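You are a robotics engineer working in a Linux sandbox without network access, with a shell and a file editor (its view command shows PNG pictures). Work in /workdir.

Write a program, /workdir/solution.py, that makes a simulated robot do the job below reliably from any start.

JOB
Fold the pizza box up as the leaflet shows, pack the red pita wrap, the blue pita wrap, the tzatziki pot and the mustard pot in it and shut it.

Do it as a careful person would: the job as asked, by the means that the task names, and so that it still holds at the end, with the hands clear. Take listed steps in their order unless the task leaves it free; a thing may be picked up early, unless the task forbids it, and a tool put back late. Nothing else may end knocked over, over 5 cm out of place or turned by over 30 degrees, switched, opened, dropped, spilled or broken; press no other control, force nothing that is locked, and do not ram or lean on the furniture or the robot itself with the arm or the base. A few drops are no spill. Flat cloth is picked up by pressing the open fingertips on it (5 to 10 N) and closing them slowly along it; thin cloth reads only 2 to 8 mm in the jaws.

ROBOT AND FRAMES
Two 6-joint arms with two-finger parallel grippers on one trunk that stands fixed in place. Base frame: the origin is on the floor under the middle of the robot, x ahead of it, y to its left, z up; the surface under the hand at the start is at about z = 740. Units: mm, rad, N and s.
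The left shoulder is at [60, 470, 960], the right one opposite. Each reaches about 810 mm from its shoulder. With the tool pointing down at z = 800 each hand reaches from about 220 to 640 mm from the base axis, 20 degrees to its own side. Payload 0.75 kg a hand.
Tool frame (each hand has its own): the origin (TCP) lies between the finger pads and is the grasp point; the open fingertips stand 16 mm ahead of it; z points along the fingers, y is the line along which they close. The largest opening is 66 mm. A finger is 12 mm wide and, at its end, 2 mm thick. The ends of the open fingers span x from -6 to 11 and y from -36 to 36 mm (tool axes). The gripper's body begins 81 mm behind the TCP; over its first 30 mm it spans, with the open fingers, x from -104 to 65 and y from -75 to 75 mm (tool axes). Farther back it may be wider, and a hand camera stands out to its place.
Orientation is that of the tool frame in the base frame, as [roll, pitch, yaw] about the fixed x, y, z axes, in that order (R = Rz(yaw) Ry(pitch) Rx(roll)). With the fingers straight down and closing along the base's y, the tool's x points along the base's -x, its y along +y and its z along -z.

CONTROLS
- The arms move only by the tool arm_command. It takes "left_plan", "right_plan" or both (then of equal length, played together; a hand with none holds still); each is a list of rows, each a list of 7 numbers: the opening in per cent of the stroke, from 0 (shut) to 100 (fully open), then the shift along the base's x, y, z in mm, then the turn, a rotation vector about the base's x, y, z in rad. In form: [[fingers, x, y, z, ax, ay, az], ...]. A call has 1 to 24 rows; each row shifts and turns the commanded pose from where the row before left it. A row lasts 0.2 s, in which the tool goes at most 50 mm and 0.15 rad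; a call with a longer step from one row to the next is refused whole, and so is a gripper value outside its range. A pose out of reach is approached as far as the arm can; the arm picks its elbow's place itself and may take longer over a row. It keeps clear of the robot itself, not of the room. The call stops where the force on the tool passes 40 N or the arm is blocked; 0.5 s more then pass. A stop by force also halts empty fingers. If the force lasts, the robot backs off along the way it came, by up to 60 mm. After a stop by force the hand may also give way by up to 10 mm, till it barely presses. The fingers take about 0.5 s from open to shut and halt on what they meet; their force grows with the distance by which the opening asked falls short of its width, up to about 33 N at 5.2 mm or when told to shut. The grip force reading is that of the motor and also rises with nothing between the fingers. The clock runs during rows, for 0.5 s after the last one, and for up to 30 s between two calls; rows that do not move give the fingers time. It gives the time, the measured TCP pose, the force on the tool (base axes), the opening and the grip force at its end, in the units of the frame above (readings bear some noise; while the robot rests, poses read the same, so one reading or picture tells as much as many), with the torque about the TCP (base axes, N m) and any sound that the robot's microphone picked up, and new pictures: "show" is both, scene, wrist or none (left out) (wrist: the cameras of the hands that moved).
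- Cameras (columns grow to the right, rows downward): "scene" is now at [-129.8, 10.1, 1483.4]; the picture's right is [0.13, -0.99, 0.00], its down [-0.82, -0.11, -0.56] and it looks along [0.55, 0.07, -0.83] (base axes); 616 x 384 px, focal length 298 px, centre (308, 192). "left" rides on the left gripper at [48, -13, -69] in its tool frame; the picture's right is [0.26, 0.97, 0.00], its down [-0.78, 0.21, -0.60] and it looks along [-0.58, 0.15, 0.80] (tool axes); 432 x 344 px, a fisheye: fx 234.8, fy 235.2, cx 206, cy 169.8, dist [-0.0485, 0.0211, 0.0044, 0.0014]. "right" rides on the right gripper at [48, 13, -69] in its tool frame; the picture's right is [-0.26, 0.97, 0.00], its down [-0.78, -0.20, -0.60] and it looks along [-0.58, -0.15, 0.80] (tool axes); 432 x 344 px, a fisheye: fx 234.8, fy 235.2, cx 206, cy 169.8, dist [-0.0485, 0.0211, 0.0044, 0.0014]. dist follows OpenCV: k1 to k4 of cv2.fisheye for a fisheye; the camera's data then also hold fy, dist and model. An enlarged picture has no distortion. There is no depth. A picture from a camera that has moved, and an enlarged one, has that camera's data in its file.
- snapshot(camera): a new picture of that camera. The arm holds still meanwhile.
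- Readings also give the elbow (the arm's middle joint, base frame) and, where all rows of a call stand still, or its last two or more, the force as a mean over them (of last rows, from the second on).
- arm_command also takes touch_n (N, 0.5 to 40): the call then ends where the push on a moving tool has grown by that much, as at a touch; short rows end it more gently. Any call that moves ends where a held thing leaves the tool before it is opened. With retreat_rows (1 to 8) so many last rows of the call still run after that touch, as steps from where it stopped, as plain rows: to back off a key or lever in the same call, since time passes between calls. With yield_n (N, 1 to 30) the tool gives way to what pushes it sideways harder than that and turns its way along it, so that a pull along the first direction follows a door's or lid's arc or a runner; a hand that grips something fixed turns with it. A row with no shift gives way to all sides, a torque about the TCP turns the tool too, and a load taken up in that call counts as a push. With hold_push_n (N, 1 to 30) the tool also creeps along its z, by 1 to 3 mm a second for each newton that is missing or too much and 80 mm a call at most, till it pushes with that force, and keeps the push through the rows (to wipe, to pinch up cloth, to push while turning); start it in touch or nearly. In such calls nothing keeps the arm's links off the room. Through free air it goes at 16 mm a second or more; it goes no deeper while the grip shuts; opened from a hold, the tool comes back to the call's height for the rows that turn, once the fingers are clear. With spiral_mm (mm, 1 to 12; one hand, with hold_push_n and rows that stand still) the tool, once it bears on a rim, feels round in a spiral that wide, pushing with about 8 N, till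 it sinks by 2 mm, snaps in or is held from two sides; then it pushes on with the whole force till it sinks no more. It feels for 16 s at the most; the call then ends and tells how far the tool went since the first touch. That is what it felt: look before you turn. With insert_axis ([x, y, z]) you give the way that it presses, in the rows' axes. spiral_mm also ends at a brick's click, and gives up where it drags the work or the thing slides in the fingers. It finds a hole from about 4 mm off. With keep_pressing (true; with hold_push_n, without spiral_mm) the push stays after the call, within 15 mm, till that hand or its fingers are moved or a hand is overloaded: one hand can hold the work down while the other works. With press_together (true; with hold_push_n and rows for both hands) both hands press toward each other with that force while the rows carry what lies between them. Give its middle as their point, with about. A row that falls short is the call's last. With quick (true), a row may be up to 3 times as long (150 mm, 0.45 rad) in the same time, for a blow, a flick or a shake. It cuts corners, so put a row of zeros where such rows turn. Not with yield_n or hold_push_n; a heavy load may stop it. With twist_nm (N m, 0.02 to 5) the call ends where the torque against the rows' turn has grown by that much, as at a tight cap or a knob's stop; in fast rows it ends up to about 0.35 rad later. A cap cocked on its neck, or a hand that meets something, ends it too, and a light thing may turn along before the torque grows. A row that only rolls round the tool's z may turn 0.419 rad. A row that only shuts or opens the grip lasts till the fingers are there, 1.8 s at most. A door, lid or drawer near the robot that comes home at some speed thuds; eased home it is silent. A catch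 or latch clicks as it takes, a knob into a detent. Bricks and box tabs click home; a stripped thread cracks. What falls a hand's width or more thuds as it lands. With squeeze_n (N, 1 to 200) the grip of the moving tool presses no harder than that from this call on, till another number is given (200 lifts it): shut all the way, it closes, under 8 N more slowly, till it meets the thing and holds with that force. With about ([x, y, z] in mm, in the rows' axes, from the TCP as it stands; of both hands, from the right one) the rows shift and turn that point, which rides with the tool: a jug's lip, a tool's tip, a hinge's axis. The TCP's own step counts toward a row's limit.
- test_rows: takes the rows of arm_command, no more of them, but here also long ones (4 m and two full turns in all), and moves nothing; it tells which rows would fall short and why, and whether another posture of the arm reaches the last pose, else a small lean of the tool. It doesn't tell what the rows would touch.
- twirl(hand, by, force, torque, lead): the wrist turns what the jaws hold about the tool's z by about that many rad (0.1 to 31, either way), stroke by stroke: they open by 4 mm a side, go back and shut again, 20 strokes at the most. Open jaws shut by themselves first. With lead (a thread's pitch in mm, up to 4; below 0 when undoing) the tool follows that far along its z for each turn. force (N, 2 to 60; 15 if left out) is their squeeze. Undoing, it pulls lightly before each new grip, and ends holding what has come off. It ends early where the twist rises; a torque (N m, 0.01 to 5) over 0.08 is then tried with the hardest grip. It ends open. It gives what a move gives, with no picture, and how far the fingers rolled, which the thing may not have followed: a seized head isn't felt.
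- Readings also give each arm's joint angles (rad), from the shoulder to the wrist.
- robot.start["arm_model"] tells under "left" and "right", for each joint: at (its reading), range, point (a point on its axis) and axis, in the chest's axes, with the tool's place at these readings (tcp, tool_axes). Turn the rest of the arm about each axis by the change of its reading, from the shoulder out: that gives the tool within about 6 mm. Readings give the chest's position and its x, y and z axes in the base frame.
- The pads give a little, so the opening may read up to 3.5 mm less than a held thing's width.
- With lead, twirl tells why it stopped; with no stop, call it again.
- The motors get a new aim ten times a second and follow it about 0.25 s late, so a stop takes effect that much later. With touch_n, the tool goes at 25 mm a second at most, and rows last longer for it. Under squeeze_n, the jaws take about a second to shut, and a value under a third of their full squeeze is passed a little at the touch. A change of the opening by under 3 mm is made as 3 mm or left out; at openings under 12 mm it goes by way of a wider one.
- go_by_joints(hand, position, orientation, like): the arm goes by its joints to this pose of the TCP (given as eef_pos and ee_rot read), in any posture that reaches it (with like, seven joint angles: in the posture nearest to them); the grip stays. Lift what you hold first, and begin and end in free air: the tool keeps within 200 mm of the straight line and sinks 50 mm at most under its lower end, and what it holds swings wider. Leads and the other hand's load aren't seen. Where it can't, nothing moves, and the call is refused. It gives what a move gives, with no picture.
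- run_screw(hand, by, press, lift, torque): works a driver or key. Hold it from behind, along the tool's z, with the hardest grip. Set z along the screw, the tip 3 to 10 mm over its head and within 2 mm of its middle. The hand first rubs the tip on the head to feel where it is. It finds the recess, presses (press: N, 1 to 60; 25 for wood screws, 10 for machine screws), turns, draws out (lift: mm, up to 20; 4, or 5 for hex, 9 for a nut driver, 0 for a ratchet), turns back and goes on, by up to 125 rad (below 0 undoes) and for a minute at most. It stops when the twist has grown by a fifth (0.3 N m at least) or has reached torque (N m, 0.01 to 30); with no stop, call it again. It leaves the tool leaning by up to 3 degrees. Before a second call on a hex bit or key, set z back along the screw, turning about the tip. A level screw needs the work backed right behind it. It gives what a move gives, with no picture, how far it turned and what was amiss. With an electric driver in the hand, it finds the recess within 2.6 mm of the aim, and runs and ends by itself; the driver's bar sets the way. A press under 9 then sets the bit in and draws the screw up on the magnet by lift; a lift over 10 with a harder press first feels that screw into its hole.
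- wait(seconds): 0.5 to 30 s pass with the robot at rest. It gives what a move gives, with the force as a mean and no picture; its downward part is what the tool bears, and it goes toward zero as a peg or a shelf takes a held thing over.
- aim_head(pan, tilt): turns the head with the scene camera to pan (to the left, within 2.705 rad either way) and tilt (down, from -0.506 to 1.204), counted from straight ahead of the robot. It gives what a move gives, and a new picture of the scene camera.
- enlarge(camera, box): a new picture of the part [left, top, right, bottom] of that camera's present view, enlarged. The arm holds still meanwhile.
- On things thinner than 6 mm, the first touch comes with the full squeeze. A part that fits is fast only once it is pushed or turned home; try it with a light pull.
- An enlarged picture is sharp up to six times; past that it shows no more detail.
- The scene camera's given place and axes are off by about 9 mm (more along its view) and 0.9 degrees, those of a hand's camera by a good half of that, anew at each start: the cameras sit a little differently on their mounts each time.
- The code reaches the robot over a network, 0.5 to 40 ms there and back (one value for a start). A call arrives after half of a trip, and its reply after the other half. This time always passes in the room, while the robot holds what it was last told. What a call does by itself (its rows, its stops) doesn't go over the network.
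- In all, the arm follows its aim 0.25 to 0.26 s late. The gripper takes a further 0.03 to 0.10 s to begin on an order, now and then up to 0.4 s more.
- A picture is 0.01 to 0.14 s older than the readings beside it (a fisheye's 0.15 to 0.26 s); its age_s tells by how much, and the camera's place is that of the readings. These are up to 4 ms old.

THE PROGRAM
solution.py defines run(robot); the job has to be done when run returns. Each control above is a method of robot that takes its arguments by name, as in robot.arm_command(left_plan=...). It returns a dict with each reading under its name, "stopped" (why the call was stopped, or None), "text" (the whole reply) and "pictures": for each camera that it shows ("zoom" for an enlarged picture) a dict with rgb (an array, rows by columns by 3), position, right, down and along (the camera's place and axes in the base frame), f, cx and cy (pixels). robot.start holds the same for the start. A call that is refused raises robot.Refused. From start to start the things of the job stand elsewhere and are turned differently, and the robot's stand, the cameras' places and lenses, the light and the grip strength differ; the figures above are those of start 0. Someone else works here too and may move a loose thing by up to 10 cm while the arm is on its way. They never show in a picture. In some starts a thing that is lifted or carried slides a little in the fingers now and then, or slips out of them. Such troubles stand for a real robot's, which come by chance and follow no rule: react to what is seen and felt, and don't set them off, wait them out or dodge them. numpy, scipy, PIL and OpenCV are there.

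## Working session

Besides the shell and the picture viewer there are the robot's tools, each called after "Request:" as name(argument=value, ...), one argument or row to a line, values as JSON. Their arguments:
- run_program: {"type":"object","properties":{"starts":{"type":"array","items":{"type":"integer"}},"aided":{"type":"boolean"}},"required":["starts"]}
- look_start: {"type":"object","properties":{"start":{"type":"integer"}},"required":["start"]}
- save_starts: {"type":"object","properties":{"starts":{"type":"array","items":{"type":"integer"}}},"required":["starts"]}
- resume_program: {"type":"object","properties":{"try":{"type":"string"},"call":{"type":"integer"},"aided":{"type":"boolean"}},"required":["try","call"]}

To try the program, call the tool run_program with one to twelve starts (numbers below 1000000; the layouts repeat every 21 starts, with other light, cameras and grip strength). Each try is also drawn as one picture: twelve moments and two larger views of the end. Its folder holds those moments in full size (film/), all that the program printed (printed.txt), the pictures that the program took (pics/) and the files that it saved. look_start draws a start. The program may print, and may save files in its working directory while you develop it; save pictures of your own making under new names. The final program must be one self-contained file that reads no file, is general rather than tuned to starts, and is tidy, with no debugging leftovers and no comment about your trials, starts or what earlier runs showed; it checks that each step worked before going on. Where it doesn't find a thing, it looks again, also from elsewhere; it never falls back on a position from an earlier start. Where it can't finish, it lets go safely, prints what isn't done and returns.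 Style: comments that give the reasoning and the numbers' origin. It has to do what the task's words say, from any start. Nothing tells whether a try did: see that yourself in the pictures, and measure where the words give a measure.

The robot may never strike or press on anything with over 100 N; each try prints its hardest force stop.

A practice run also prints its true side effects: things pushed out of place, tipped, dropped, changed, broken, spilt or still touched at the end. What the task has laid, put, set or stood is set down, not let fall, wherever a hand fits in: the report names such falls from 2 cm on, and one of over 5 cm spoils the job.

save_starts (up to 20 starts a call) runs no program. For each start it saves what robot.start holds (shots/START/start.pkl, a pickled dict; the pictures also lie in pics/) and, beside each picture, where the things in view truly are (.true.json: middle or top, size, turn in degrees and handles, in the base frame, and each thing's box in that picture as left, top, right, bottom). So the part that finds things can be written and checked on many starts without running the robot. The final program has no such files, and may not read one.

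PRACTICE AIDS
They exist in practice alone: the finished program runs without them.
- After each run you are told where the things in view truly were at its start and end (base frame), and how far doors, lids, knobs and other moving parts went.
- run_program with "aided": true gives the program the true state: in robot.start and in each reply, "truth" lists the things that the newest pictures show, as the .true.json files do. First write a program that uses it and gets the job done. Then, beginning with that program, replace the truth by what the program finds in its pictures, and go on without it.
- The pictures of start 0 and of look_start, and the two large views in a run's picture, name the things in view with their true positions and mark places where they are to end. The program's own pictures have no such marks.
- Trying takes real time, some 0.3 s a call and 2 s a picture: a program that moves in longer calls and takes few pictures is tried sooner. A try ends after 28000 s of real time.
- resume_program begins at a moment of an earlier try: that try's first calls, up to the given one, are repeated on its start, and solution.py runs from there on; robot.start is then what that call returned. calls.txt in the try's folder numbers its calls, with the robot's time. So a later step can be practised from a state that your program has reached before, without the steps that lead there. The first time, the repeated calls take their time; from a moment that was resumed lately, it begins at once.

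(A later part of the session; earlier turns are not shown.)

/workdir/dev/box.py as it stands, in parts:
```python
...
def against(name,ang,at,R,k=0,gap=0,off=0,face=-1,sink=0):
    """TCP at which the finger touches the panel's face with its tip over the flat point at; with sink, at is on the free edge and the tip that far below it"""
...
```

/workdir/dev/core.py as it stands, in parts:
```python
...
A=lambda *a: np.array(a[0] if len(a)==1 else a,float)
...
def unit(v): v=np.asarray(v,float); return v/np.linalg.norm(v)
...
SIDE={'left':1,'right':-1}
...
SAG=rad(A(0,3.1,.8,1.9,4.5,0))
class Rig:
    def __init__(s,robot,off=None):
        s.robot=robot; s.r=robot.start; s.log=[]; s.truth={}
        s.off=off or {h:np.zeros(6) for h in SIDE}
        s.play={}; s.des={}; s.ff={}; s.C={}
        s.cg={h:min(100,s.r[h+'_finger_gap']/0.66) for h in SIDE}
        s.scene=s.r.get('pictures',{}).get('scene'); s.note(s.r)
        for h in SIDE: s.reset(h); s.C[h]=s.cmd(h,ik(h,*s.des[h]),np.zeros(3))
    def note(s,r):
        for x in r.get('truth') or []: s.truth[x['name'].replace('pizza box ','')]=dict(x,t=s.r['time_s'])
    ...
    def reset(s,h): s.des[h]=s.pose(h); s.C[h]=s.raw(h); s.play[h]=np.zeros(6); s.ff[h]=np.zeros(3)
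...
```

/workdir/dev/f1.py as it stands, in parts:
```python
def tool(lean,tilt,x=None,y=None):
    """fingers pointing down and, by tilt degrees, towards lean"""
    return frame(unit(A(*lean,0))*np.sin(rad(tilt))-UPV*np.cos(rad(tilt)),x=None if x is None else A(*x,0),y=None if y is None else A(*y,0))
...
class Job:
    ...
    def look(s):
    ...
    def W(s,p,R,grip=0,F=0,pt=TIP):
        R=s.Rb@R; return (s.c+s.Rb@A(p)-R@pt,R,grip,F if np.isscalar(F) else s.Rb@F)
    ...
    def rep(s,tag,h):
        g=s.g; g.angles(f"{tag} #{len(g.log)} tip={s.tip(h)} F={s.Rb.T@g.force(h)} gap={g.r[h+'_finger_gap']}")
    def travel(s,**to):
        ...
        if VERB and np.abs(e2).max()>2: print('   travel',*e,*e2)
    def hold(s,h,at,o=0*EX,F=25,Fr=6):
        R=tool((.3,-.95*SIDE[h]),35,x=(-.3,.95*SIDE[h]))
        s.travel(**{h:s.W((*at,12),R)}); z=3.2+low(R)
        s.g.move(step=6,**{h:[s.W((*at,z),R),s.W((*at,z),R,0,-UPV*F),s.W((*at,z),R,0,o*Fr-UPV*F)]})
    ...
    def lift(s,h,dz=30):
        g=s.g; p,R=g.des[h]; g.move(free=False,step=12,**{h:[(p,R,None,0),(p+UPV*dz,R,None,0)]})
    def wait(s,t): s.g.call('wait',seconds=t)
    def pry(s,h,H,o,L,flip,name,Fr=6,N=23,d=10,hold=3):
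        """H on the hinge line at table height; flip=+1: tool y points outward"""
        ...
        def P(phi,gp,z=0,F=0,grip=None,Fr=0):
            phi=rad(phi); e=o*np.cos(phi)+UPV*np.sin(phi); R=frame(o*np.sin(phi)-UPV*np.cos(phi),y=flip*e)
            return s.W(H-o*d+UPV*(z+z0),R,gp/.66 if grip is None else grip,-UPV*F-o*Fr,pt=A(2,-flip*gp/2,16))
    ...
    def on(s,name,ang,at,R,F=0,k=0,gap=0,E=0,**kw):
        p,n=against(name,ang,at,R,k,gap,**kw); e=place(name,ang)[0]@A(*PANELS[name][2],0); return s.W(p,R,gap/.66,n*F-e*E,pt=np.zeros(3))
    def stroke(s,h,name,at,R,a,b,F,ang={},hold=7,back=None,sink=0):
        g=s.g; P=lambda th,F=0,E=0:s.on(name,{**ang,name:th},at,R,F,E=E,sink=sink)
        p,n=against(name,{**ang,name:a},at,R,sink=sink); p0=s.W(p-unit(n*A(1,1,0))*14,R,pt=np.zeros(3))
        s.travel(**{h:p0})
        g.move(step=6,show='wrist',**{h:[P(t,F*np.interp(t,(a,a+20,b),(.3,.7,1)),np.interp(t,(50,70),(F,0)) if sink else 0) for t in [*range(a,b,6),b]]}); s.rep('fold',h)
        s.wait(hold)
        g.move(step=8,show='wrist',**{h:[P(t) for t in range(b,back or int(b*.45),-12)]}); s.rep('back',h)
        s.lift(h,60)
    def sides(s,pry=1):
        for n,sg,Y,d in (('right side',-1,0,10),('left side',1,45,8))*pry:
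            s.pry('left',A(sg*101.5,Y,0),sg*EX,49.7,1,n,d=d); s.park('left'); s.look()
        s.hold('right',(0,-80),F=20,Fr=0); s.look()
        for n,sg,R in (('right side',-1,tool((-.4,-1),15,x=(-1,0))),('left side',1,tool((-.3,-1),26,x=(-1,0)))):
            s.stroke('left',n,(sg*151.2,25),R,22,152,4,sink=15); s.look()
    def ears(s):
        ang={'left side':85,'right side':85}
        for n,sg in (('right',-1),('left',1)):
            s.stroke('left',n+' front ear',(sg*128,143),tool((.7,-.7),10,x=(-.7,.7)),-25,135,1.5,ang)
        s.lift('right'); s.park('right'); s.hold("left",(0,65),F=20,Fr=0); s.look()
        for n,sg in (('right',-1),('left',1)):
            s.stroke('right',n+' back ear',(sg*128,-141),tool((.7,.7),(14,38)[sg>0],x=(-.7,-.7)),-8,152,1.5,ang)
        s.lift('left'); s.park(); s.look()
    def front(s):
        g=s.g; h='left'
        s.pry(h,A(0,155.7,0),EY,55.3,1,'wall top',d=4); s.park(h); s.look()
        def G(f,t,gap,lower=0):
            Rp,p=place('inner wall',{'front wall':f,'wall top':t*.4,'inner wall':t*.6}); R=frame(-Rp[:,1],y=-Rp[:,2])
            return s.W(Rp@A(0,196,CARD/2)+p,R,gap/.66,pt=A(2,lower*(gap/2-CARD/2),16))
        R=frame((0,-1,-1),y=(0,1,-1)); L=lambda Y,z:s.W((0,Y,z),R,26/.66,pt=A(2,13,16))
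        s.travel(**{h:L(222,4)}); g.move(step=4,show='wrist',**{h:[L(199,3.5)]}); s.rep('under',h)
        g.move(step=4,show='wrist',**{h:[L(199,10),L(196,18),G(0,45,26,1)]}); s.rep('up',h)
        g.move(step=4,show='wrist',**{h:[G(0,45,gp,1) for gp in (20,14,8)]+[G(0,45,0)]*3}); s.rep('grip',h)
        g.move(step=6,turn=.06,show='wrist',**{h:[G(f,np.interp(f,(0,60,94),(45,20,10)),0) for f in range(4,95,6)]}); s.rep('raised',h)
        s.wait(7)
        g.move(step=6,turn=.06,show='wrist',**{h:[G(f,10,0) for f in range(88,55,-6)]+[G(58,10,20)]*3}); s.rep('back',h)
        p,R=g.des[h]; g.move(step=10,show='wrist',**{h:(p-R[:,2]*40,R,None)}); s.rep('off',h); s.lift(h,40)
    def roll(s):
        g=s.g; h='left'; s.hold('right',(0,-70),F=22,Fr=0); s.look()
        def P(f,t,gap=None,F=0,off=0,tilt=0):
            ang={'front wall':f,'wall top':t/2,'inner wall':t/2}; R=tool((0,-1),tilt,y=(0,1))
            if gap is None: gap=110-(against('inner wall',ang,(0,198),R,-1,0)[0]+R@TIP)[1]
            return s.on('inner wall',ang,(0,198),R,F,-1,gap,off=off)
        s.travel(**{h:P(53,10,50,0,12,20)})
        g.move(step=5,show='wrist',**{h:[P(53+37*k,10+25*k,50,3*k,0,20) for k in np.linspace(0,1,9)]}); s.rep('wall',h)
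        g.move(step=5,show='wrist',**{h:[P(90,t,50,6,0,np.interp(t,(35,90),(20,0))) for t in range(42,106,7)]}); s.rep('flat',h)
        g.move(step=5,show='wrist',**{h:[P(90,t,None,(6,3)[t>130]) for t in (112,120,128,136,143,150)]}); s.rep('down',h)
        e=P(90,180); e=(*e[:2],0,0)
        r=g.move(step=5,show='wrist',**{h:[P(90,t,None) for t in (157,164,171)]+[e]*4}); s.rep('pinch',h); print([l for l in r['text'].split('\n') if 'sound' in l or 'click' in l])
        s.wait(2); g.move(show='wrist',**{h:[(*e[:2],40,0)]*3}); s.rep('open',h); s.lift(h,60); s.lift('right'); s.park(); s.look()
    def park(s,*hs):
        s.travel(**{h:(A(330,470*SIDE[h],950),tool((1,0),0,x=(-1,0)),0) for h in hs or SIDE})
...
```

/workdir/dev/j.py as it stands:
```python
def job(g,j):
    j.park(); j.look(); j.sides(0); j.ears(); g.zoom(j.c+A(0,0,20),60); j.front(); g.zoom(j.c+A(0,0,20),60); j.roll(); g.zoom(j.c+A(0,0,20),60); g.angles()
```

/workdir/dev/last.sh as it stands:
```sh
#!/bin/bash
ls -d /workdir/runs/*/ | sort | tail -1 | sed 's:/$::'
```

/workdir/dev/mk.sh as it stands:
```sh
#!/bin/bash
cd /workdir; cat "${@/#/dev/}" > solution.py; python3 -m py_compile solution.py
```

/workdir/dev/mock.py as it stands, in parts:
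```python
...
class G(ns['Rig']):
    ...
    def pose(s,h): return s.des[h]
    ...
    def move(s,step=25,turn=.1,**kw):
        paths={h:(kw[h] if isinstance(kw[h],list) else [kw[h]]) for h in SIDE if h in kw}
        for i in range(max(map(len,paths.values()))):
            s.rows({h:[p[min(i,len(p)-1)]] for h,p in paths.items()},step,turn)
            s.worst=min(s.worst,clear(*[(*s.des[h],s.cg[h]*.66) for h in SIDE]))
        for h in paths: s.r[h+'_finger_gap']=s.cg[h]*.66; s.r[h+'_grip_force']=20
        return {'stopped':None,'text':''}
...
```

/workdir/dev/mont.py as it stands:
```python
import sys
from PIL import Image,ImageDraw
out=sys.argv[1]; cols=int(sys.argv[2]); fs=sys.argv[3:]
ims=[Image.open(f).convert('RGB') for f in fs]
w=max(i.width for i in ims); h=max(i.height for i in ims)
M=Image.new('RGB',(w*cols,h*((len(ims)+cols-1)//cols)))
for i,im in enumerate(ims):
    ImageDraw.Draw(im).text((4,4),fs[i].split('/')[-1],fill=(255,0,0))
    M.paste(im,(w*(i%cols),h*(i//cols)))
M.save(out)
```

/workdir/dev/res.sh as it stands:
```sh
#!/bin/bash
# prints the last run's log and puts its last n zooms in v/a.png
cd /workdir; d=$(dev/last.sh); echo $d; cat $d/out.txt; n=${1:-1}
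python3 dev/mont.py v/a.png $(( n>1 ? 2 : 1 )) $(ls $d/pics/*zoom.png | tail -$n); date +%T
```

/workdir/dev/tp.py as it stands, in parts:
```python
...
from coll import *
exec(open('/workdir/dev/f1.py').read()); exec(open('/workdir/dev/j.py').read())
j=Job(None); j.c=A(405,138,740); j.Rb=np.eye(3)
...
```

View /workdir/v/a.png

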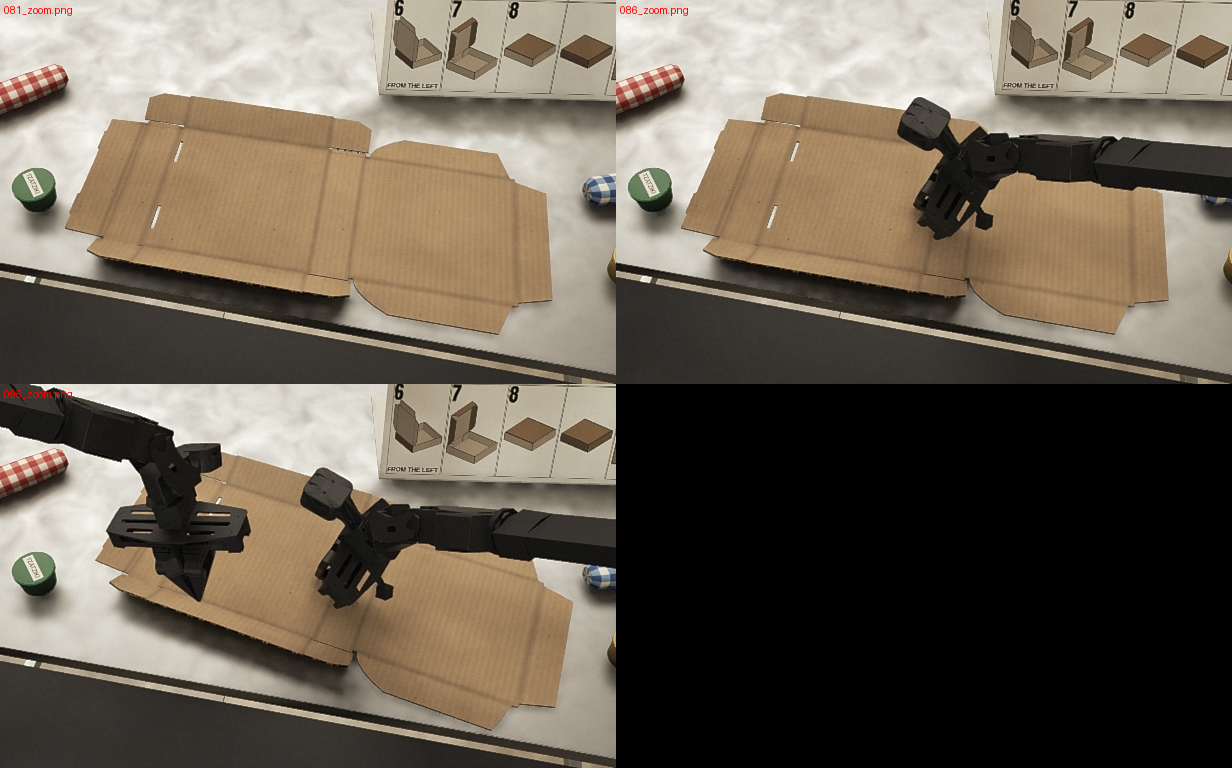

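```bash
cd /workdir; python3 - <<'E'
s=open('/workdir/dev/f1.py').read()
s=s.replace("back=None,sink=0):","back=None,sink=0,k=0):").replace("P=lambda th,F=0,E=0:s.on(name,{**ang,name:th},at,R,F,E=E,sink=sink)","gap=60*abs(k); P=lambda th,F=0,E=0:s.on(name,{**ang,name:th},at,R,F,k,gap,E=E,sink=sink)")
s=s.replace("p,n=against(name,{**ang,name:a},at,R,sink=sink); p0=s.W(p-unit(n*A(1,1,0))*14,R,pt=np.zeros(3))","p,n=against(name,{**ang,name:a},at,R,k,gap,sink=sink); p0=s.W(p-unit(n*A(1,1,0))*10,R,gap/.66,pt=np.zeros(3))")
old=s[s.index("        s.hold('right',(0,-80),F=20,Fr=0); s.look()"):s.index("    def ears(")]
new='''        s.hold('right',(0,-90),F=24,Fr=0); s.look()
        for n,sg,tilt in (('right side',-1,0),('left side',1,15)):
            s.stroke('left',n,(sg*151.2,50),tool((0,-1),tilt,y=(-1,0)),22,152,4,sink=15,k=-sg); s.look()
'''
s=s.replace(old,new)
open('/workdir/dev/f1.py','w').write(s)
s=open('/workdir/dev/core.py').read()
s=s.replace("s.reset(h)\n                break","s.reset(h)\n                raise Stopped(r['stopped'])").replace("class Rig:","class Stopped(Exception): pass\nclass Rig:")
open('/workdir/dev/core.py','w').write(s)
E
dev/mk.sh core.py box.py f1.py j.py; python3 dev/mock.py | head -5
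```

```text
    fold #0 tip=[-34.6  50.   23. ] F=[ 1.9  clear 43.5 cam d405
    back #0 tip=[-81.7  50.   35.3] F=[0. 0. clear 43.6 cam d405
    fold #0 tip=[35.1 46.  24. ] F=[-1.9  0. clear 48.2 cam d405
    back #0 tip=[81.7 46.  35.3] F=[0. 0. 0. clear 78.2 cam d405
    fold #0 tip=[-68.   83.1  31.1] F=[-1.1  clear 50.8 d405 d405
```

Request:
resume_program(
  try="041_start4",
  call=57,
  aided=true,
)

```text
start 4: the program ran to its end; ended at 417 s after 116 calls; force stops 0; side effects: none; picture: runs/044_start4/film.png
truly, at the start (base frame, mm): pizza box middle [421.0, 130.0, 741.0], turned 180.0 degrees; red pita wrap middle [511.0, 491.0, 757.0], turned 43.0 degrees; pizza box inside top [421.0, 128.0, 743.0], turned 180.0 degrees; blue pita wrap middle [507.0, -371.0, 757.0], turned -161.0 degrees; tzatziki pot middle [343.0, 400.0, 756.0], turned -138.0 degrees; mustard pot middle [379.0, -352.0, 756.0], turned -132.0 degrees; pizza box right back ear middle [294.0, 0.0, 741.0], turned to 0.0 degrees (shut 90.0, open 0.0); pizza box back wall middle [420.0, -2.0, 741.0], turned to -0.0 degrees (shut 90.0, open 0.0); pizza box right lid wing middle [303.0, -130.0, 741.0], turned to 0.0 degrees (shut 90.0, open 0.0); pizza box lid middle [419.0, -128.0, 741.0], turned to 0.0 degrees (shut 90.0, open 0.0); pizza box right side middle [295.0, 130.0, 741.0], turned to 0.0 degrees (shut 90.0, open 0.0); pizza box left back ear middle [546.0, -2.0, 741.0], turned to 0.0 degrees (shut 90.0, open 0.0); pizza box left lid wing middle [536.0, -132.0, 741.0], turned to 0.0 degrees (shut 90.0, open 0.0); pizza box right front ear middle [296.0, 263.0, 741.0], turned to -0.0 degrees (shut 90.0, open 0.0); pizza box lid flap middle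 [418.0, -249.0, 741.0], turned to 0.0 degrees (shut 90.0, open 0.0); pizza box front wall middle [422.0, 261.0, 741.0], turned to -0.0 degrees (shut 90.0, open 0.0)
truly, at the end (base frame, mm): pizza box middle [401.0, 105.0, 741.0], turned 179.0 degrees; red pita wrap middle [511.0, 491.0, 757.0], turned 43.0 degrees; pizza box inside top [401.0, 103.0, 743.0], turned 179.0 degrees; blue pita wrap middle [507.0, -371.0, 757.0], turned -161.0 degrees; tzatziki pot middle [343.0, 400.0, 756.0], turned -138.0 degrees; mustard pot middle [379.0, -352.0, 756.0], turned -132.0 degrees; pizza box inner wall middle [402.0, 285.0, 759.0], turned to 36.3 degrees (shut 90.0, open 0.0); pizza box lid flap middle [397.0, -274.0, 742.0], turned to 0.1 degrees (shut 90.0, open 0.0); pizza box wall top middle [402.0, 264.0, 742.0], turned to 6.1 degrees (shut 90.0, open 0.0); pizza box right front ear middle [317.0, 226.0, 771.0], turned to 54.2 degrees (shut 90.0, open 0.0); light bulb middle [200.0, 720.0, 1060.0], turned 90.0 degrees; pizza box front wall middle [402.0, 236.0, 742.0], turned to 0.0 degrees (shut 90.0, open 0.0); pizza box left front ear middle [482.0, 214.0, 773.0], turned to 77.7 degrees (shut 90.0, open 0.0); light bulb middle [120.0, 720.0, 1060.0], turned 90.0 degrees; pizza box right lid wing middle [282.0, -154.0, 742.0], turned to 0.1 degrees (shut 90.0, open 0.0); pizza box lid middle [398.0, -152.0, 741.0], turned to -0.0 degrees (shut 90.0, open 0.0)
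truly, parts that move: pizza box right back ear turns from 90 (shut) to 0 (open) degrees: 0 at the start, -15.5 to 147.8 on the way, 86.1 at the end; pizza box back wall turns from 90 (shut) to 0 (open) degrees: -0 at the start, -0 to 0.4 on the way, -0 at the end; pizza box right lid wing turns from 90 (shut) to 0 (open) degrees: 0 at the start, 0 to 0.1 on the way, 0.1 at the end; pizza box lid turns from 90 (shut) to 0 (open) degrees: 0 at the start, -0.4 to 0 on the way, -0 at the end; pizza box right side turns from 90 (shut) to 0 (open) degrees: 0 at the start, 0 to 141.8 on the way, 75 at the end; pizza box left back ear turns from 90 (shut) to 0 (open) degrees: 0 at the start, -0.4 to 135.6 on the way, 79.1 at the end; pizza box left lid wing turns from 90 (shut) to 0 (open) degrees: 0 at the start, 0 to 0.5 on the way, 0.4 at the end; pizza box right front ear turns from 90 (shut) to 0 (open) degrees: -0 at the start, -15.6 to 94.1 on the way, 54.2 at the end
```

```bash
cd /workdir; dev/res.sh 4
```

```text
/workdir/runs/044_start4
fold #12 tip=[-42.   50.4  21.7] F=[-14.1   6.2  11.5] gap=61.1 | Lside=22 RBear=-8 RFear=-8 Rside=140 | box ([405.0, 136.0, 741.0], 178.0, 0)
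back #14 tip=[-81.6  50.4  34.9] F=[ 3.7 -3.4 -2.4] gap=59.5 | Lside=22 RBear=-3 RFear=-3 Rside=84 | box ([407.0, 136.0, 741.0], 177.0, 0)
fold #19 tip=[40.7 47.7 25.8] F=[12.5 -3.   0.1] gap=60.6 | Lside=134 RBear=-3 Rside=84 | box ([402.0, 137.0, 741.0], 179.0, 0)
back #21 tip=[82.3 45.4 35.4] F=[-6.1  2.5  1.5] gap=59.5 | Lside=79 RBear=-3 Rside=84 | box ([401.0, 137.0, 741.0], 179.0, 0)
fold #28 tip=[-63.2 107.3  29.7] F=[-5.2 32.3 17. ] gap=0.0 | Lside=79 RBear=-3 RFear=94 Rside=94 | box ([402.0, 134.0, 741.0], 180.0, 0)
back #30 tip=[-73.7 133.2  29.8] F=[ 3.  -2.  -2.5] gap=0.0 | Lside=79 RBear=-3 RFear=94 Rside=94 | box ([403.0, 132.0, 741.0], -180.0, 0)
fold #35 tip=[71.5 79.3 32.1] F=[-5.1  3.6  2.2] gap=0.0 | LFear=132 Lside=81 RBear=-3 RFear=94 Rside=94 | box ([403.0, 132.0, 741.0], -180.0, 0)
back #37 tip=[ 73.4 131.9  30.8] F=[-4.6  2.4  0.6] gap=0.0 | LFear=78 Lside=76 RBear=-3 RFear=94 Rside=94 | box ([403.0, 133.0, 741.0], -180.0, 0)
fold #49 tip=[-73.2 -78.3  29.8] F=[-2.5 -9.1  1.9] gap=0.0 | LFear=78 Lside=76 RBear=147 RFear=55 Rside=77 | box ([402.0, 136.0, 741.0], -179.0, 0)
back #51 tip=[ -68.  -122.6   29.9] F=[ 3.9  7.6 -2.8] gap=0.0 | LFear=78 Lside=76 RBear=87 RFear=55 Rside=75 | box ([402.0, 136.0, 741.0], -179.0, 0)
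fold #56 tip=[ 77.2 -72.5  28.2] F=[-5.8 -8.1  1.6] gap=0.0 | LBear=134 LFear=78 Lside=75 RBear=87 RFear=55 Rside=75 | box ([401.0, 136.0, 741.0], -179.0, 0)
back #58 tip=[  64.6 -115.6   29.3] F=[ 5.5  6.7 -3. ] gap=0.0 | LBear=80 LFear=78 Lside=75 RBear=87 RFear=55 Rside=75 | box ([401.0, 137.0, 741.0], -179.0, 0)
wall top: zo=-0.9 zi=1.8 | seat d=0 g=60.5 -0.0/0.0 [22: 15 g=56.2 d=1 F=25] rest 1 | seat d=0 g=62.2 -0.1/0.0 [38: 1 g=37.1 d=1 F=18] rest 1 | seat d=-0 g=61.3 -0.2/-0.1 [38: 16 g=53.9 d=1 F=29] rest 4 3.5 [401.0, 139.0, 742.0]
under #89 tip=[ -0.3 188.8  11.7] F=[1.  0.6 0.7] gap=25.9 | Iwall=15 LBear=80 LFear=78 Lside=75 RBear=86 RFear=55 Rside=75 Wtop=4 | box ([401.0, 139.0, 742.0], -179.0, 0)
up #90 tip=[ -2.4 176.4  33.9] F=[ 2.7  1.1 -4.8] gap=26.1 | Fwall=1 Iwall=15 LBear=80 LFear=78 Lside=75 RBear=86 RFear=55 Rside=75 Wtop=4 | box ([402.0, 129.0, 748.0], -180.0, 3)
grip #91 tip=[ -1.  183.   27.9] F=[-4.  -0.9  3.2] gap=1.9 | Fwall=2 Iwall=30 LBear=79 LFear=78 Lside=75 RBear=86 RFear=54 Rside=75 Wtop=11 | box ([402.0, 132.0, 742.0], -180.0, 0)
raised #93 tip=[-0.3 94.8 89.9] F=[-4.   4.9  0.1] gap=1.9 | Fwall=13 Iwall=65 LBear=79 LFear=78 Lside=75 RBear=86 RFear=54 Rside=75 Wtop=17 | box ([404.0, 85.0, 759.0], -180.0, 8)
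back #95 tip=[ -0.2 147.9  79.3] F=[ 2.8 -0.9 -0.1] gap=19.8 | Iwall=36 LBear=79 LFear=78 Lside=75 RBear=86 RFear=54 Rside=75 Wtop=6 | box ([401.0, 107.0, 742.0], 180.0, 0)
off #96 tip=[ -1.2 163.6 116.5] F=[ 0.4 -1.4 -3.7] gap=19.8 | Iwall=36 LBear=79 LFear=78 Lside=75 RBear=86 RFear=54 Rside=75 Wtop=6 | box ([401.0, 107.0, 742.0], 180.0, 0)
   travel [1.  1.1 3.4] [-2.8 -1.3 -3.5]
wall #105 tip=[ -2.  108.7  77.7] F=[-4.9  2.9  0.7] gap=49.8 | Iwall=36 LBear=79 LFear=78 Lside=75 RBear=86 RFear=54 Rside=75 Wtop=6 | box ([401.0, 106.0, 741.0], 179.0, 0)
flat #106 tip=[-5.  96.7 39. ] F=[-0.9 -0.   1.4] gap=49.8 | Iwall=36 LBear=79 LFear=78 Lside=75 RBear=86 RFear=54 Rside=75 Wtop=6 | box ([401.0, 106.0, 741.0], 179.0, 0)
down #107 tip=[-1.5 98.6 19.2] F=[ 0.  -1.8  1.2] gap=28.8 | Iwall=36 LBear=79 LFear=78 Lside=75 RBear=86 RFear=54 Rside=75 Wtop=6 | box ([401.0, 106.0, 741.0], 179.0, 0)
pinch #108 tip=[ -0.3 104.3  13.9] F=[ 2.6 -2.3  0.4] gap=0.0 | Iwall=36 LBear=79 LFear=78 Lside=75 RBear=86 RFear=54 Rside=75 Wtop=6 | box ([401.0, 106.0, 741.0], 179.0, 0)
[]
open #110 tip=[ -0.5 104.5  13.1] F=[ 2.3 -1.  -0.4] gap=25.9 | Iwall=36 LBear=79 LFear=78 Lside=75 RBear=86 RFear=54 Rside=75 Wtop=6 | box ([401.0, 106.0, 741.0], 179.0, 0)
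 | Iwall=36 LFear=78 RFear=54 Wtop=6 | box ([401.0, 105.0, 741.0], 179.0, 0)
00:31:20
```

View /workdir/v/a.png

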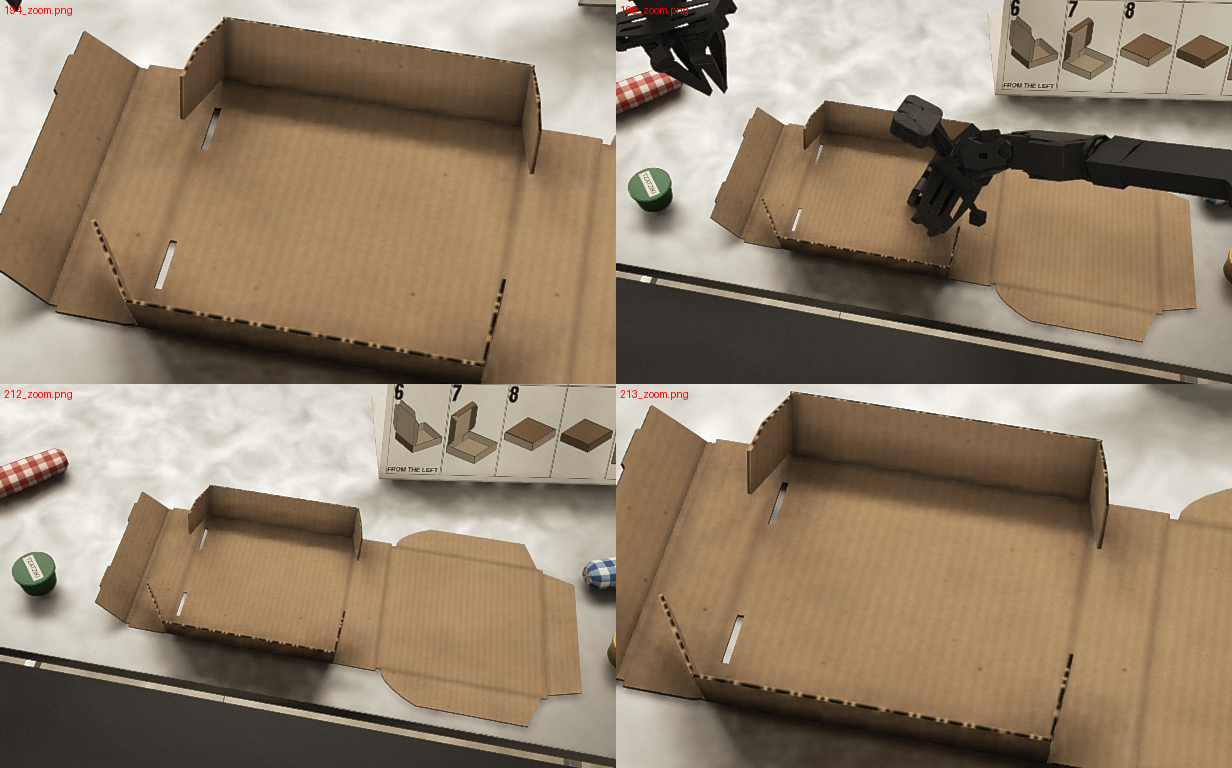

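```bash
cd /workdir; python3 - <<'E'
s=open('/workdir/dev/f1.py').read()
old=s[s.index("    def stroke("):s.index("    def sides(")]
new='''    def settle(s,h,n=2,lim=8):
        g=s.g
        for i in range(n):
            p,R=g.des[h]; e=p-g.pose(h)[0]
            if np.linalg.norm(e)<1.5: break
            e*=min(1,lim/np.linalg.norm(e)); g.move(step=4,**{h:(p+e,R,None)}); g.C[h]=g.C[h]; g.des[h]=(p,R); g.C[h]=(g.C[h][0],g.C[h][1])
    def stroke(s,h,name,at,R,a,b,F,ang=lambda t,back:{},hold=7,back=None,sink=0,k=0):
        g=s.g; gap=60*abs(k); P=lambda th,F=0,E=0,b=0:s.on(name,{**ang(th,b),name:th},at,R,F,k,gap,E=E,sink=sink)
        p,n=against(name,{**ang(a,0),name:a},at,R,k,gap,sink=sink); p0=s.W(p-unit(n*A(1,1,0))*10,R,gap/.66,pt=np.zeros(3))
        s.travel(**{h:p0})
        g.move(step=6,show='wrist',**{h:[P(t,F*np.interp(t,(a,a+20,b),(.3,.7,1)),np.interp(t,(50,70),(F,0)) if sink else 0) for t in [*range(a,b,6),b]]}); s.rep('fold',h)
        for i in range(2):
            e=g.des[h][0]-g.pose(h)[0]; n=unit(g.ff[h]); lag=e@n
            if lag<1.5: break
            g.move(show='wrist',**{h:(None,None,None,g.ff[h]+n*min(4,lag*.9))}); s.rep(f' more {lag:.1f}',h)
        s.wait(hold)
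        g.move(step=8,show='wrist',**{h:[P(t,b=1) for t in range(b,back or int(b*.45),-12)]}); s.rep('back',h)
        s.lift(h,60)
'''
s=s.replace(old,new[new.index("    def stroke("):])
s=s.replace("22,152,4,sink=15","22,140,5,sink=15")
s=s.replace("        ang={'left side':85,'right side':85}\n","        ang=lambda t,back:dict.fromkeys(('left side','right side'),np.interp(t,(80,130),(88,76)) if back else np.interp(t,(25,80),(90,74)))\n")
s=s.replace("x=(-.7,.7)),-25,135,","x=(-.7,.7)),-10,138,")
s=s.replace("def hold(s,h,at,o=0*EX,F=25,Fr=6):\n        R=tool((.3,-.95*SIDE[h]),35,x=(-.3,.95*SIDE[h]))","def hold(s,h,at,o=0*EX,F=25,Fr=6):\n        R=tool((.3,-.95*SIDE[h]),32,x=(.3,-.95*SIDE[h])) if h=='right' and at[1]>-50 else tool((.3,-.95*SIDE[h]),35,x=(-.3,.95*SIDE[h]))")
s=s.replace("s.pry(h,A(0,155.7,0),EY,55.3,1,'wall top',d=4); s.park(h); s.look()","s.pry(h,A(0,155.7,0),EY,55.3,1,'inner wall',d=4); s.park(h); s.look(); s.hold('right',(0,-30),F=24,Fr=0); s.look()")
s=s.replace("g=s.g; h='left'; s.hold('right',(0,-70),F=22,Fr=0); s.look()","g=s.g; h='left'; s.look()")
open('/workdir/dev/f1.py','w').write(s)
E
dev/mk.sh core.py box.py f1.py j.py; python3 dev/mock.py | tail -14
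```

```text
    under #0 tip=[  0.  189.8  12.7] F=[0. 0 clear 99
    up #0 tip=[  0.  177.8  35.5] F=[0. 0. 0 clear 99
    grip #0 tip=[  0.  185.8  27.4] F=[0. 0. clear 99
    raised #0 tip=[ 0.  94.  89.9] F=[0. 0.  clear 41.4 bar cam
    back #0 tip=[  0.  148.3  80.4] F=[0. 0. clear 60.6 bar cam
    off #0 tip=[  0.  163.3 117.5] F=[0. 0.  clear 99
    wall #0 tip=[  0.  109.8  79.4] F=[ 0.   clear 99
    flat #0 tip=[ 0.  91.4 47.2] F=[ 0.   1. clear 43.0 bar cam
    down #0 tip=[ 0.  95.4 22.5] F=[ 0.   2. clear 37.6 bar cam
    pinch #0 tip=[  0.  104.1  15.2] F=[0. 0 clear 43.7 bar cam
[]
    open #0 tip=[  0.  104.1  15.2] F=[0. 0. clear 50.5 bar cam
     clear 50.5 bar cam
    end clear 99
```

Request:
resume_program(
  try="041_start4",
  call=57,
  aided=true,
)

```text
start 4: the program ran to its end; ended at 424 s after 126 calls; force stops 0; side effects: none; picture: runs/045_start4/film.png
truly, at the start (base frame, mm): pizza box middle [421.0, 130.0, 741.0], turned 180.0 degrees; red pita wrap middle [511.0, 491.0, 757.0], turned 43.0 degrees; pizza box inside top [421.0, 128.0, 743.0], turned 180.0 degrees; blue pita wrap middle [507.0, -371.0, 757.0], turned -161.0 degrees; tzatziki pot middle [343.0, 400.0, 756.0], turned -138.0 degrees; mustard pot middle [379.0, -352.0, 756.0], turned -132.0 degrees; pizza box right back ear middle [294.0, 0.0, 741.0], turned to 0.0 degrees (shut 90.0, open 0.0); pizza box back wall middle [420.0, -2.0, 741.0], turned to -0.0 degrees (shut 90.0, open 0.0); pizza box right lid wing middle [303.0, -130.0, 741.0], turned to 0.0 degrees (shut 90.0, open 0.0); pizza box lid middle [419.0, -128.0, 741.0], turned to 0.0 degrees (shut 90.0, open 0.0); pizza box right side middle [295.0, 130.0, 741.0],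 turned to 0.0 degrees (shut 90.0, open 0.0); pizza box left back ear middle [546.0, -2.0, 741.0], turned to 0.0 degrees (shut 90.0, open 0.0); pizza box left lid wing middle [536.0, -132.0, 741.0], turned to 0.0 degrees (shut 90.0, open 0.0); pizza box right front ear middle [296.0, 263.0, 741.0], turned to -0.0 degrees (shut 90.0, open 0.0); pizza box lid flap middle [418.0, -249.0, 741.0], turned to 0.0 degrees (shut 90.0, open 0.0); pizza box front wall middle [422.0, 261.0, 741.0], turned to -0.0 degrees (shut 90.0, open 0.0)
truly, at the end (base frame, mm): pizza box middle [403.0, 118.0, 741.0], turned 178.0 degrees; red pita wrap middle [511.0, 491.0, 757.0], turned 43.0 degrees; pizza box inside top [403.0, 116.0, 743.0], turned 178.0 degrees; blue pita wrap middle [507.0, -371.0, 757.0], turned -161.0 degrees; tzatziki pot middle [343.0, 400.0, 756.0], turned -138.0 degrees; mustard pot middle [379.0, -352.0, 756.0], turned -132.0 degrees; pizza box inner wall middle [409.0, 304.0, 746.0], turned to 9.9 degrees (shut 90.0, open 0.0); pizza box wall top middle [408.0, 277.0, 742.0], turned to -0.1 degrees (shut 90.0, open 0.0); pizza box right front ear middle [324.0, 228.0, 774.0], turned to 80.6 degrees (shut 90.0, open 0.0); pizza box lid flap middle [392.0, -261.0, 742.0], turned to 0.1 degrees (shut 90.0, open 0.0); light bulb middle [200.0, 720.0, 1060.0], turned 90.0 degrees; pizza box front wall middle [407.0, 249.0, 742.0], turned to 0.4 degrees (shut 90.0, open 0.0); pizza box left front ear middle [489.0, 219.0, 775.0], turned to 88.8 degrees (shut 90.0, open 0.0); light bulb middle [120.0, 720.0, 1060.0], turned 90.0 degrees; pizza box right lid wing middle [279.0, -139.0, 742.0], turned to 0.1 degrees (shut 90.0, open 0.0); pizza box right side middle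 [293.0, 121.0, 765.0], turned to 69.8 degrees (shut 90.0, open 0.0)
truly, parts that move: pizza box right back ear turns from 90 (shut) to 0 (open) degrees: 0 at the start, 0 to 157.3 on the way, 92.7 at the end; pizza box back wall turns from 90 (shut) to 0 (open) degrees: -0 at the start, -0 to 0.3 on the way, 0 at the end; pizza box right lid wing turns from 90 (shut) to 0 (open) degrees: 0 at the start, 0 to 0.1 on the way, 0.1 at the end; pizza box lid turns from 90 (shut) to 0 (open) degrees: 0 at the start, -0.3 to 0 on the way, -0 at the end; pizza box right side turns from 90 (shut) to 0 (open) degrees: 0 at the start, 0 to 130.6 on the way, 69.8 at the end; pizza box left back ear turns from 90 (shut) to 0 (open) degrees: 0 at the start, 0 to 142.5 on the way, 83.4 at the end; pizza box left lid wing turns from 90 (shut) to 0 (open) degrees: 0 at the start, 0 to 0.5 on the way, 0.4 at the end; pizza box right front ear turns from 90 (shut) to 0 (open) degrees: -0 at the start, -0 to 141.6 on the way, 80.6 at the end
```

```bash
cd /workdir; dev/res.sh 2 | sed 's/ LBear=[0-9]* LFear/ LFear/'
```

```text
/workdir/runs/045_start4
   travel [ 0.9  0.1 -0.1] [-2.2  2.  -0.9]
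fold #12 tip=[-45.   49.   25.1] F=[-10.3   4.    3.3] gap=60.6 | Lside=22 Rside=129 | box ([407.0, 136.0, 741.0], 177.0, 0)
back #14 tip=[-89.7  47.6  31.2] F=[ 3.9 -3.8 -2.1] gap=59.5 | Lside=22 Rside=76 | box ([408.0, 135.0, 741.0], 177.0, 0)
fold #19 tip=[44.1 48.6 28.9] F=[12.7 -4.  -0.5] gap=60.6 | Lside=127 Rside=76 | box ([403.0, 137.0, 741.0], 178.0, 0)
back #21 tip=[90.5 46.6 32.8] F=[-6.3  2.6  1.5] gap=59.5 | Lside=74 Rside=76 | box ([402.0, 137.0, 741.0], 179.0, 0)
fold #28 tip=[-76.9  80.   36.3] F=[-2.2  4.1  3.4] gap=0.0 | Lside=74 RFear=142 Rside=85 | box ([402.0, 137.0, 741.0], 179.0, 0)
back #30 tip=[-70.1 130.8  28.8] F=[ 3.5 -3.  -3.6] gap=0.0 | Lside=74 RFear=81 Rside=77 | box ([402.0, 137.0, 741.0], 179.0, 0)
fold #35 tip=[80.2 78.2 37.7] F=[-4.8  3.8  2.6] gap=0.0 | LFear=150 Lside=85 Rside=77 | box ([402.0, 137.0, 741.0], 179.0, 0)
back #37 tip=[ 69.7 130.2  29.1] F=[-4.9  2.4  0.4] gap=0.0 | LFear=89 Lside=72 RFear=81 Rside=77 | box ([402.0, 136.0, 741.0], 179.0, 0)
fold #49 tip=[-83.7 -72.8  35.3] F=[-3.2 -9.1  2.2] gap=0.0 | LFear=89 Lside=72 RBear=157 RFear=81 Rside=72 | box ([401.0, 137.0, 741.0], 179.0, 0)
back #51 tip=[ -66.4 -118.9   30.7] F=[ 3.2  7.4 -2.7] gap=0.0 | LFear=89 Lside=72 RBear=93 RFear=81 Rside=70 | box ([401.0, 137.0, 741.0], 179.0, 0)
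   travel [1.6 1.  0.4] [0.8 0.7 2. ]
fold #56 tip=[ 86.4 -73.8  31.8] F=[-4.6 -8.1  0.8] gap=0.0 | LFear=89 Lside=69 RBear=93 RFear=81 Rside=70 | box ([400.0, 137.0, 741.0], 179.0, 0)
back #58 tip=[  65.7 -116.3   29.6] F=[ 4.7  7.  -2.7] gap=0.0 | LFear=89 Lside=69 RBear=93 RFear=81 Rside=70 | box ([400.0, 138.0, 741.0], 179.0, 0)
inner wall: zo=-1.0 zi=2.0 | seat d=-3 g=59.4 -0.2/-0.3 [22: 0 g=37.6 d=-3 F=16] rest 0 | seat d=-4 g=59.4 -0.1/-0.3 [22: 0 g=37.0 d=-4 F=15] rest 0 | seat d=-6 g=55.2 -0.0/-0.3 [22: 1 g=37.3 d=-5 F=16] rest 1 | seat d=-3 g=62.1 -0.2/-0.3 [22: 0 g=37.8 d=-3 F=15] rest 1 | seat d=-5 g=58.1 -0.1/-0.3 [22: 0 g=38.6 d=-5 F=16] rest 0 0.2 [403.0, 121.0, 742.0]
under #101 tip=[  1.5 199.2  10.9] F=[-1.7 14.7 13.3] gap=25.8 | LFear=89 Lside=69 RBear=93 RFear=81 Rside=70 | box ([403.0, 120.0, 741.0], 179.0, 0)
up #102 tip=[  3.2 191.8  33.6] F=[ 1.3 16.9  0.2] gap=27.4 | Iwall=13 LFear=89 Lside=69 RBear=93 RFear=81 Rside=70 Wtop=13 | box ([403.0, 119.0, 741.0], 178.0, 0)
grip #103 tip=[  4.  197.9  29.6] F=[-5.9 15.  10.8] gap=0.0 | Iwall=24 LFear=89 Lside=69 RBear=93 RFear=81 Rside=70 Wtop=11 | box ([404.0, 118.0, 741.0], 178.0, 0)
raised #105 tip=[-0.2 94.1 90.3] F=[-4.5  2.9 -0.3] gap=0.0 | Iwall=10 LFear=89 Lside=69 RBear=93 RFear=81 Rside=70 | box ([404.0, 118.0, 741.0], 178.0, 0)
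back #107 tip=[ -0.2 148.3  81. ] F=[ 2.5 -1.7 -0.2] gap=20.0 | Iwall=10 LFear=89 Lside=69 RBear=93 RFear=81 Rside=70 | box ([404.0, 118.0, 741.0], 178.0, 0)
off #108 tip=[ -0.6 163.5 117.3] F=[ 0.1  0.1 -3.9] gap=20.0 | Iwall=10 LFear=89 Lside=69 RBear=93 RFear=81 Rside=70 | box ([404.0, 118.0, 741.0], 178.0, 0)
wall #114 tip=[ -2.3 108.3  77.5] F=[-4.   1.8  0.6] gap=49.9 | Iwall=10 LFear=89 Lside=69 RBear=93 RFear=81 Rside=70 | box ([404.0, 118.0, 741.0], 178.0, 0)
flat #115 tip=[-4.9 95.4 39.2] F=[-0.5 -1.3  2.1] gap=49.9 | Iwall=10 LFear=89 Lside=69 RBear=93 RFear=81 Rside=70 | box ([404.0, 118.0, 741.0], 178.0, 0)
down #116 tip=[-0.6 98.5 19.3] F=[ 0.5 -0.2  1.8] gap=29.1 | Iwall=10 LFear=89 Lside=69 RBear=93 RFear=81 Rside=70 | box ([404.0, 118.0, 741.0], 178.0, 0)
pinch #117 tip=[  0.5 103.   14.8] F=[ 1.4 -2.   0.5] gap=0.0 | Iwall=10 LFear=89 Lside=69 RBear=93 RFear=81 Rside=70 | box ([404.0, 118.0, 741.0], 178.0, 0)
[]
open #119 tip=[  0.4 104.1  13.7] F=[ 0.1 -0.3  0.6] gap=25.9 | Iwall=10 LFear=89 Lside=69 RBear=93 RFear=81 Rside=70 | box ([404.0, 118.0, 741.0], 178.0, 0)
 | Iwall=10 LFear=89 RFear=81 Rside=70 | box ([403.0, 118.0, 741.0], 178.0, 0)
00:37:30
```

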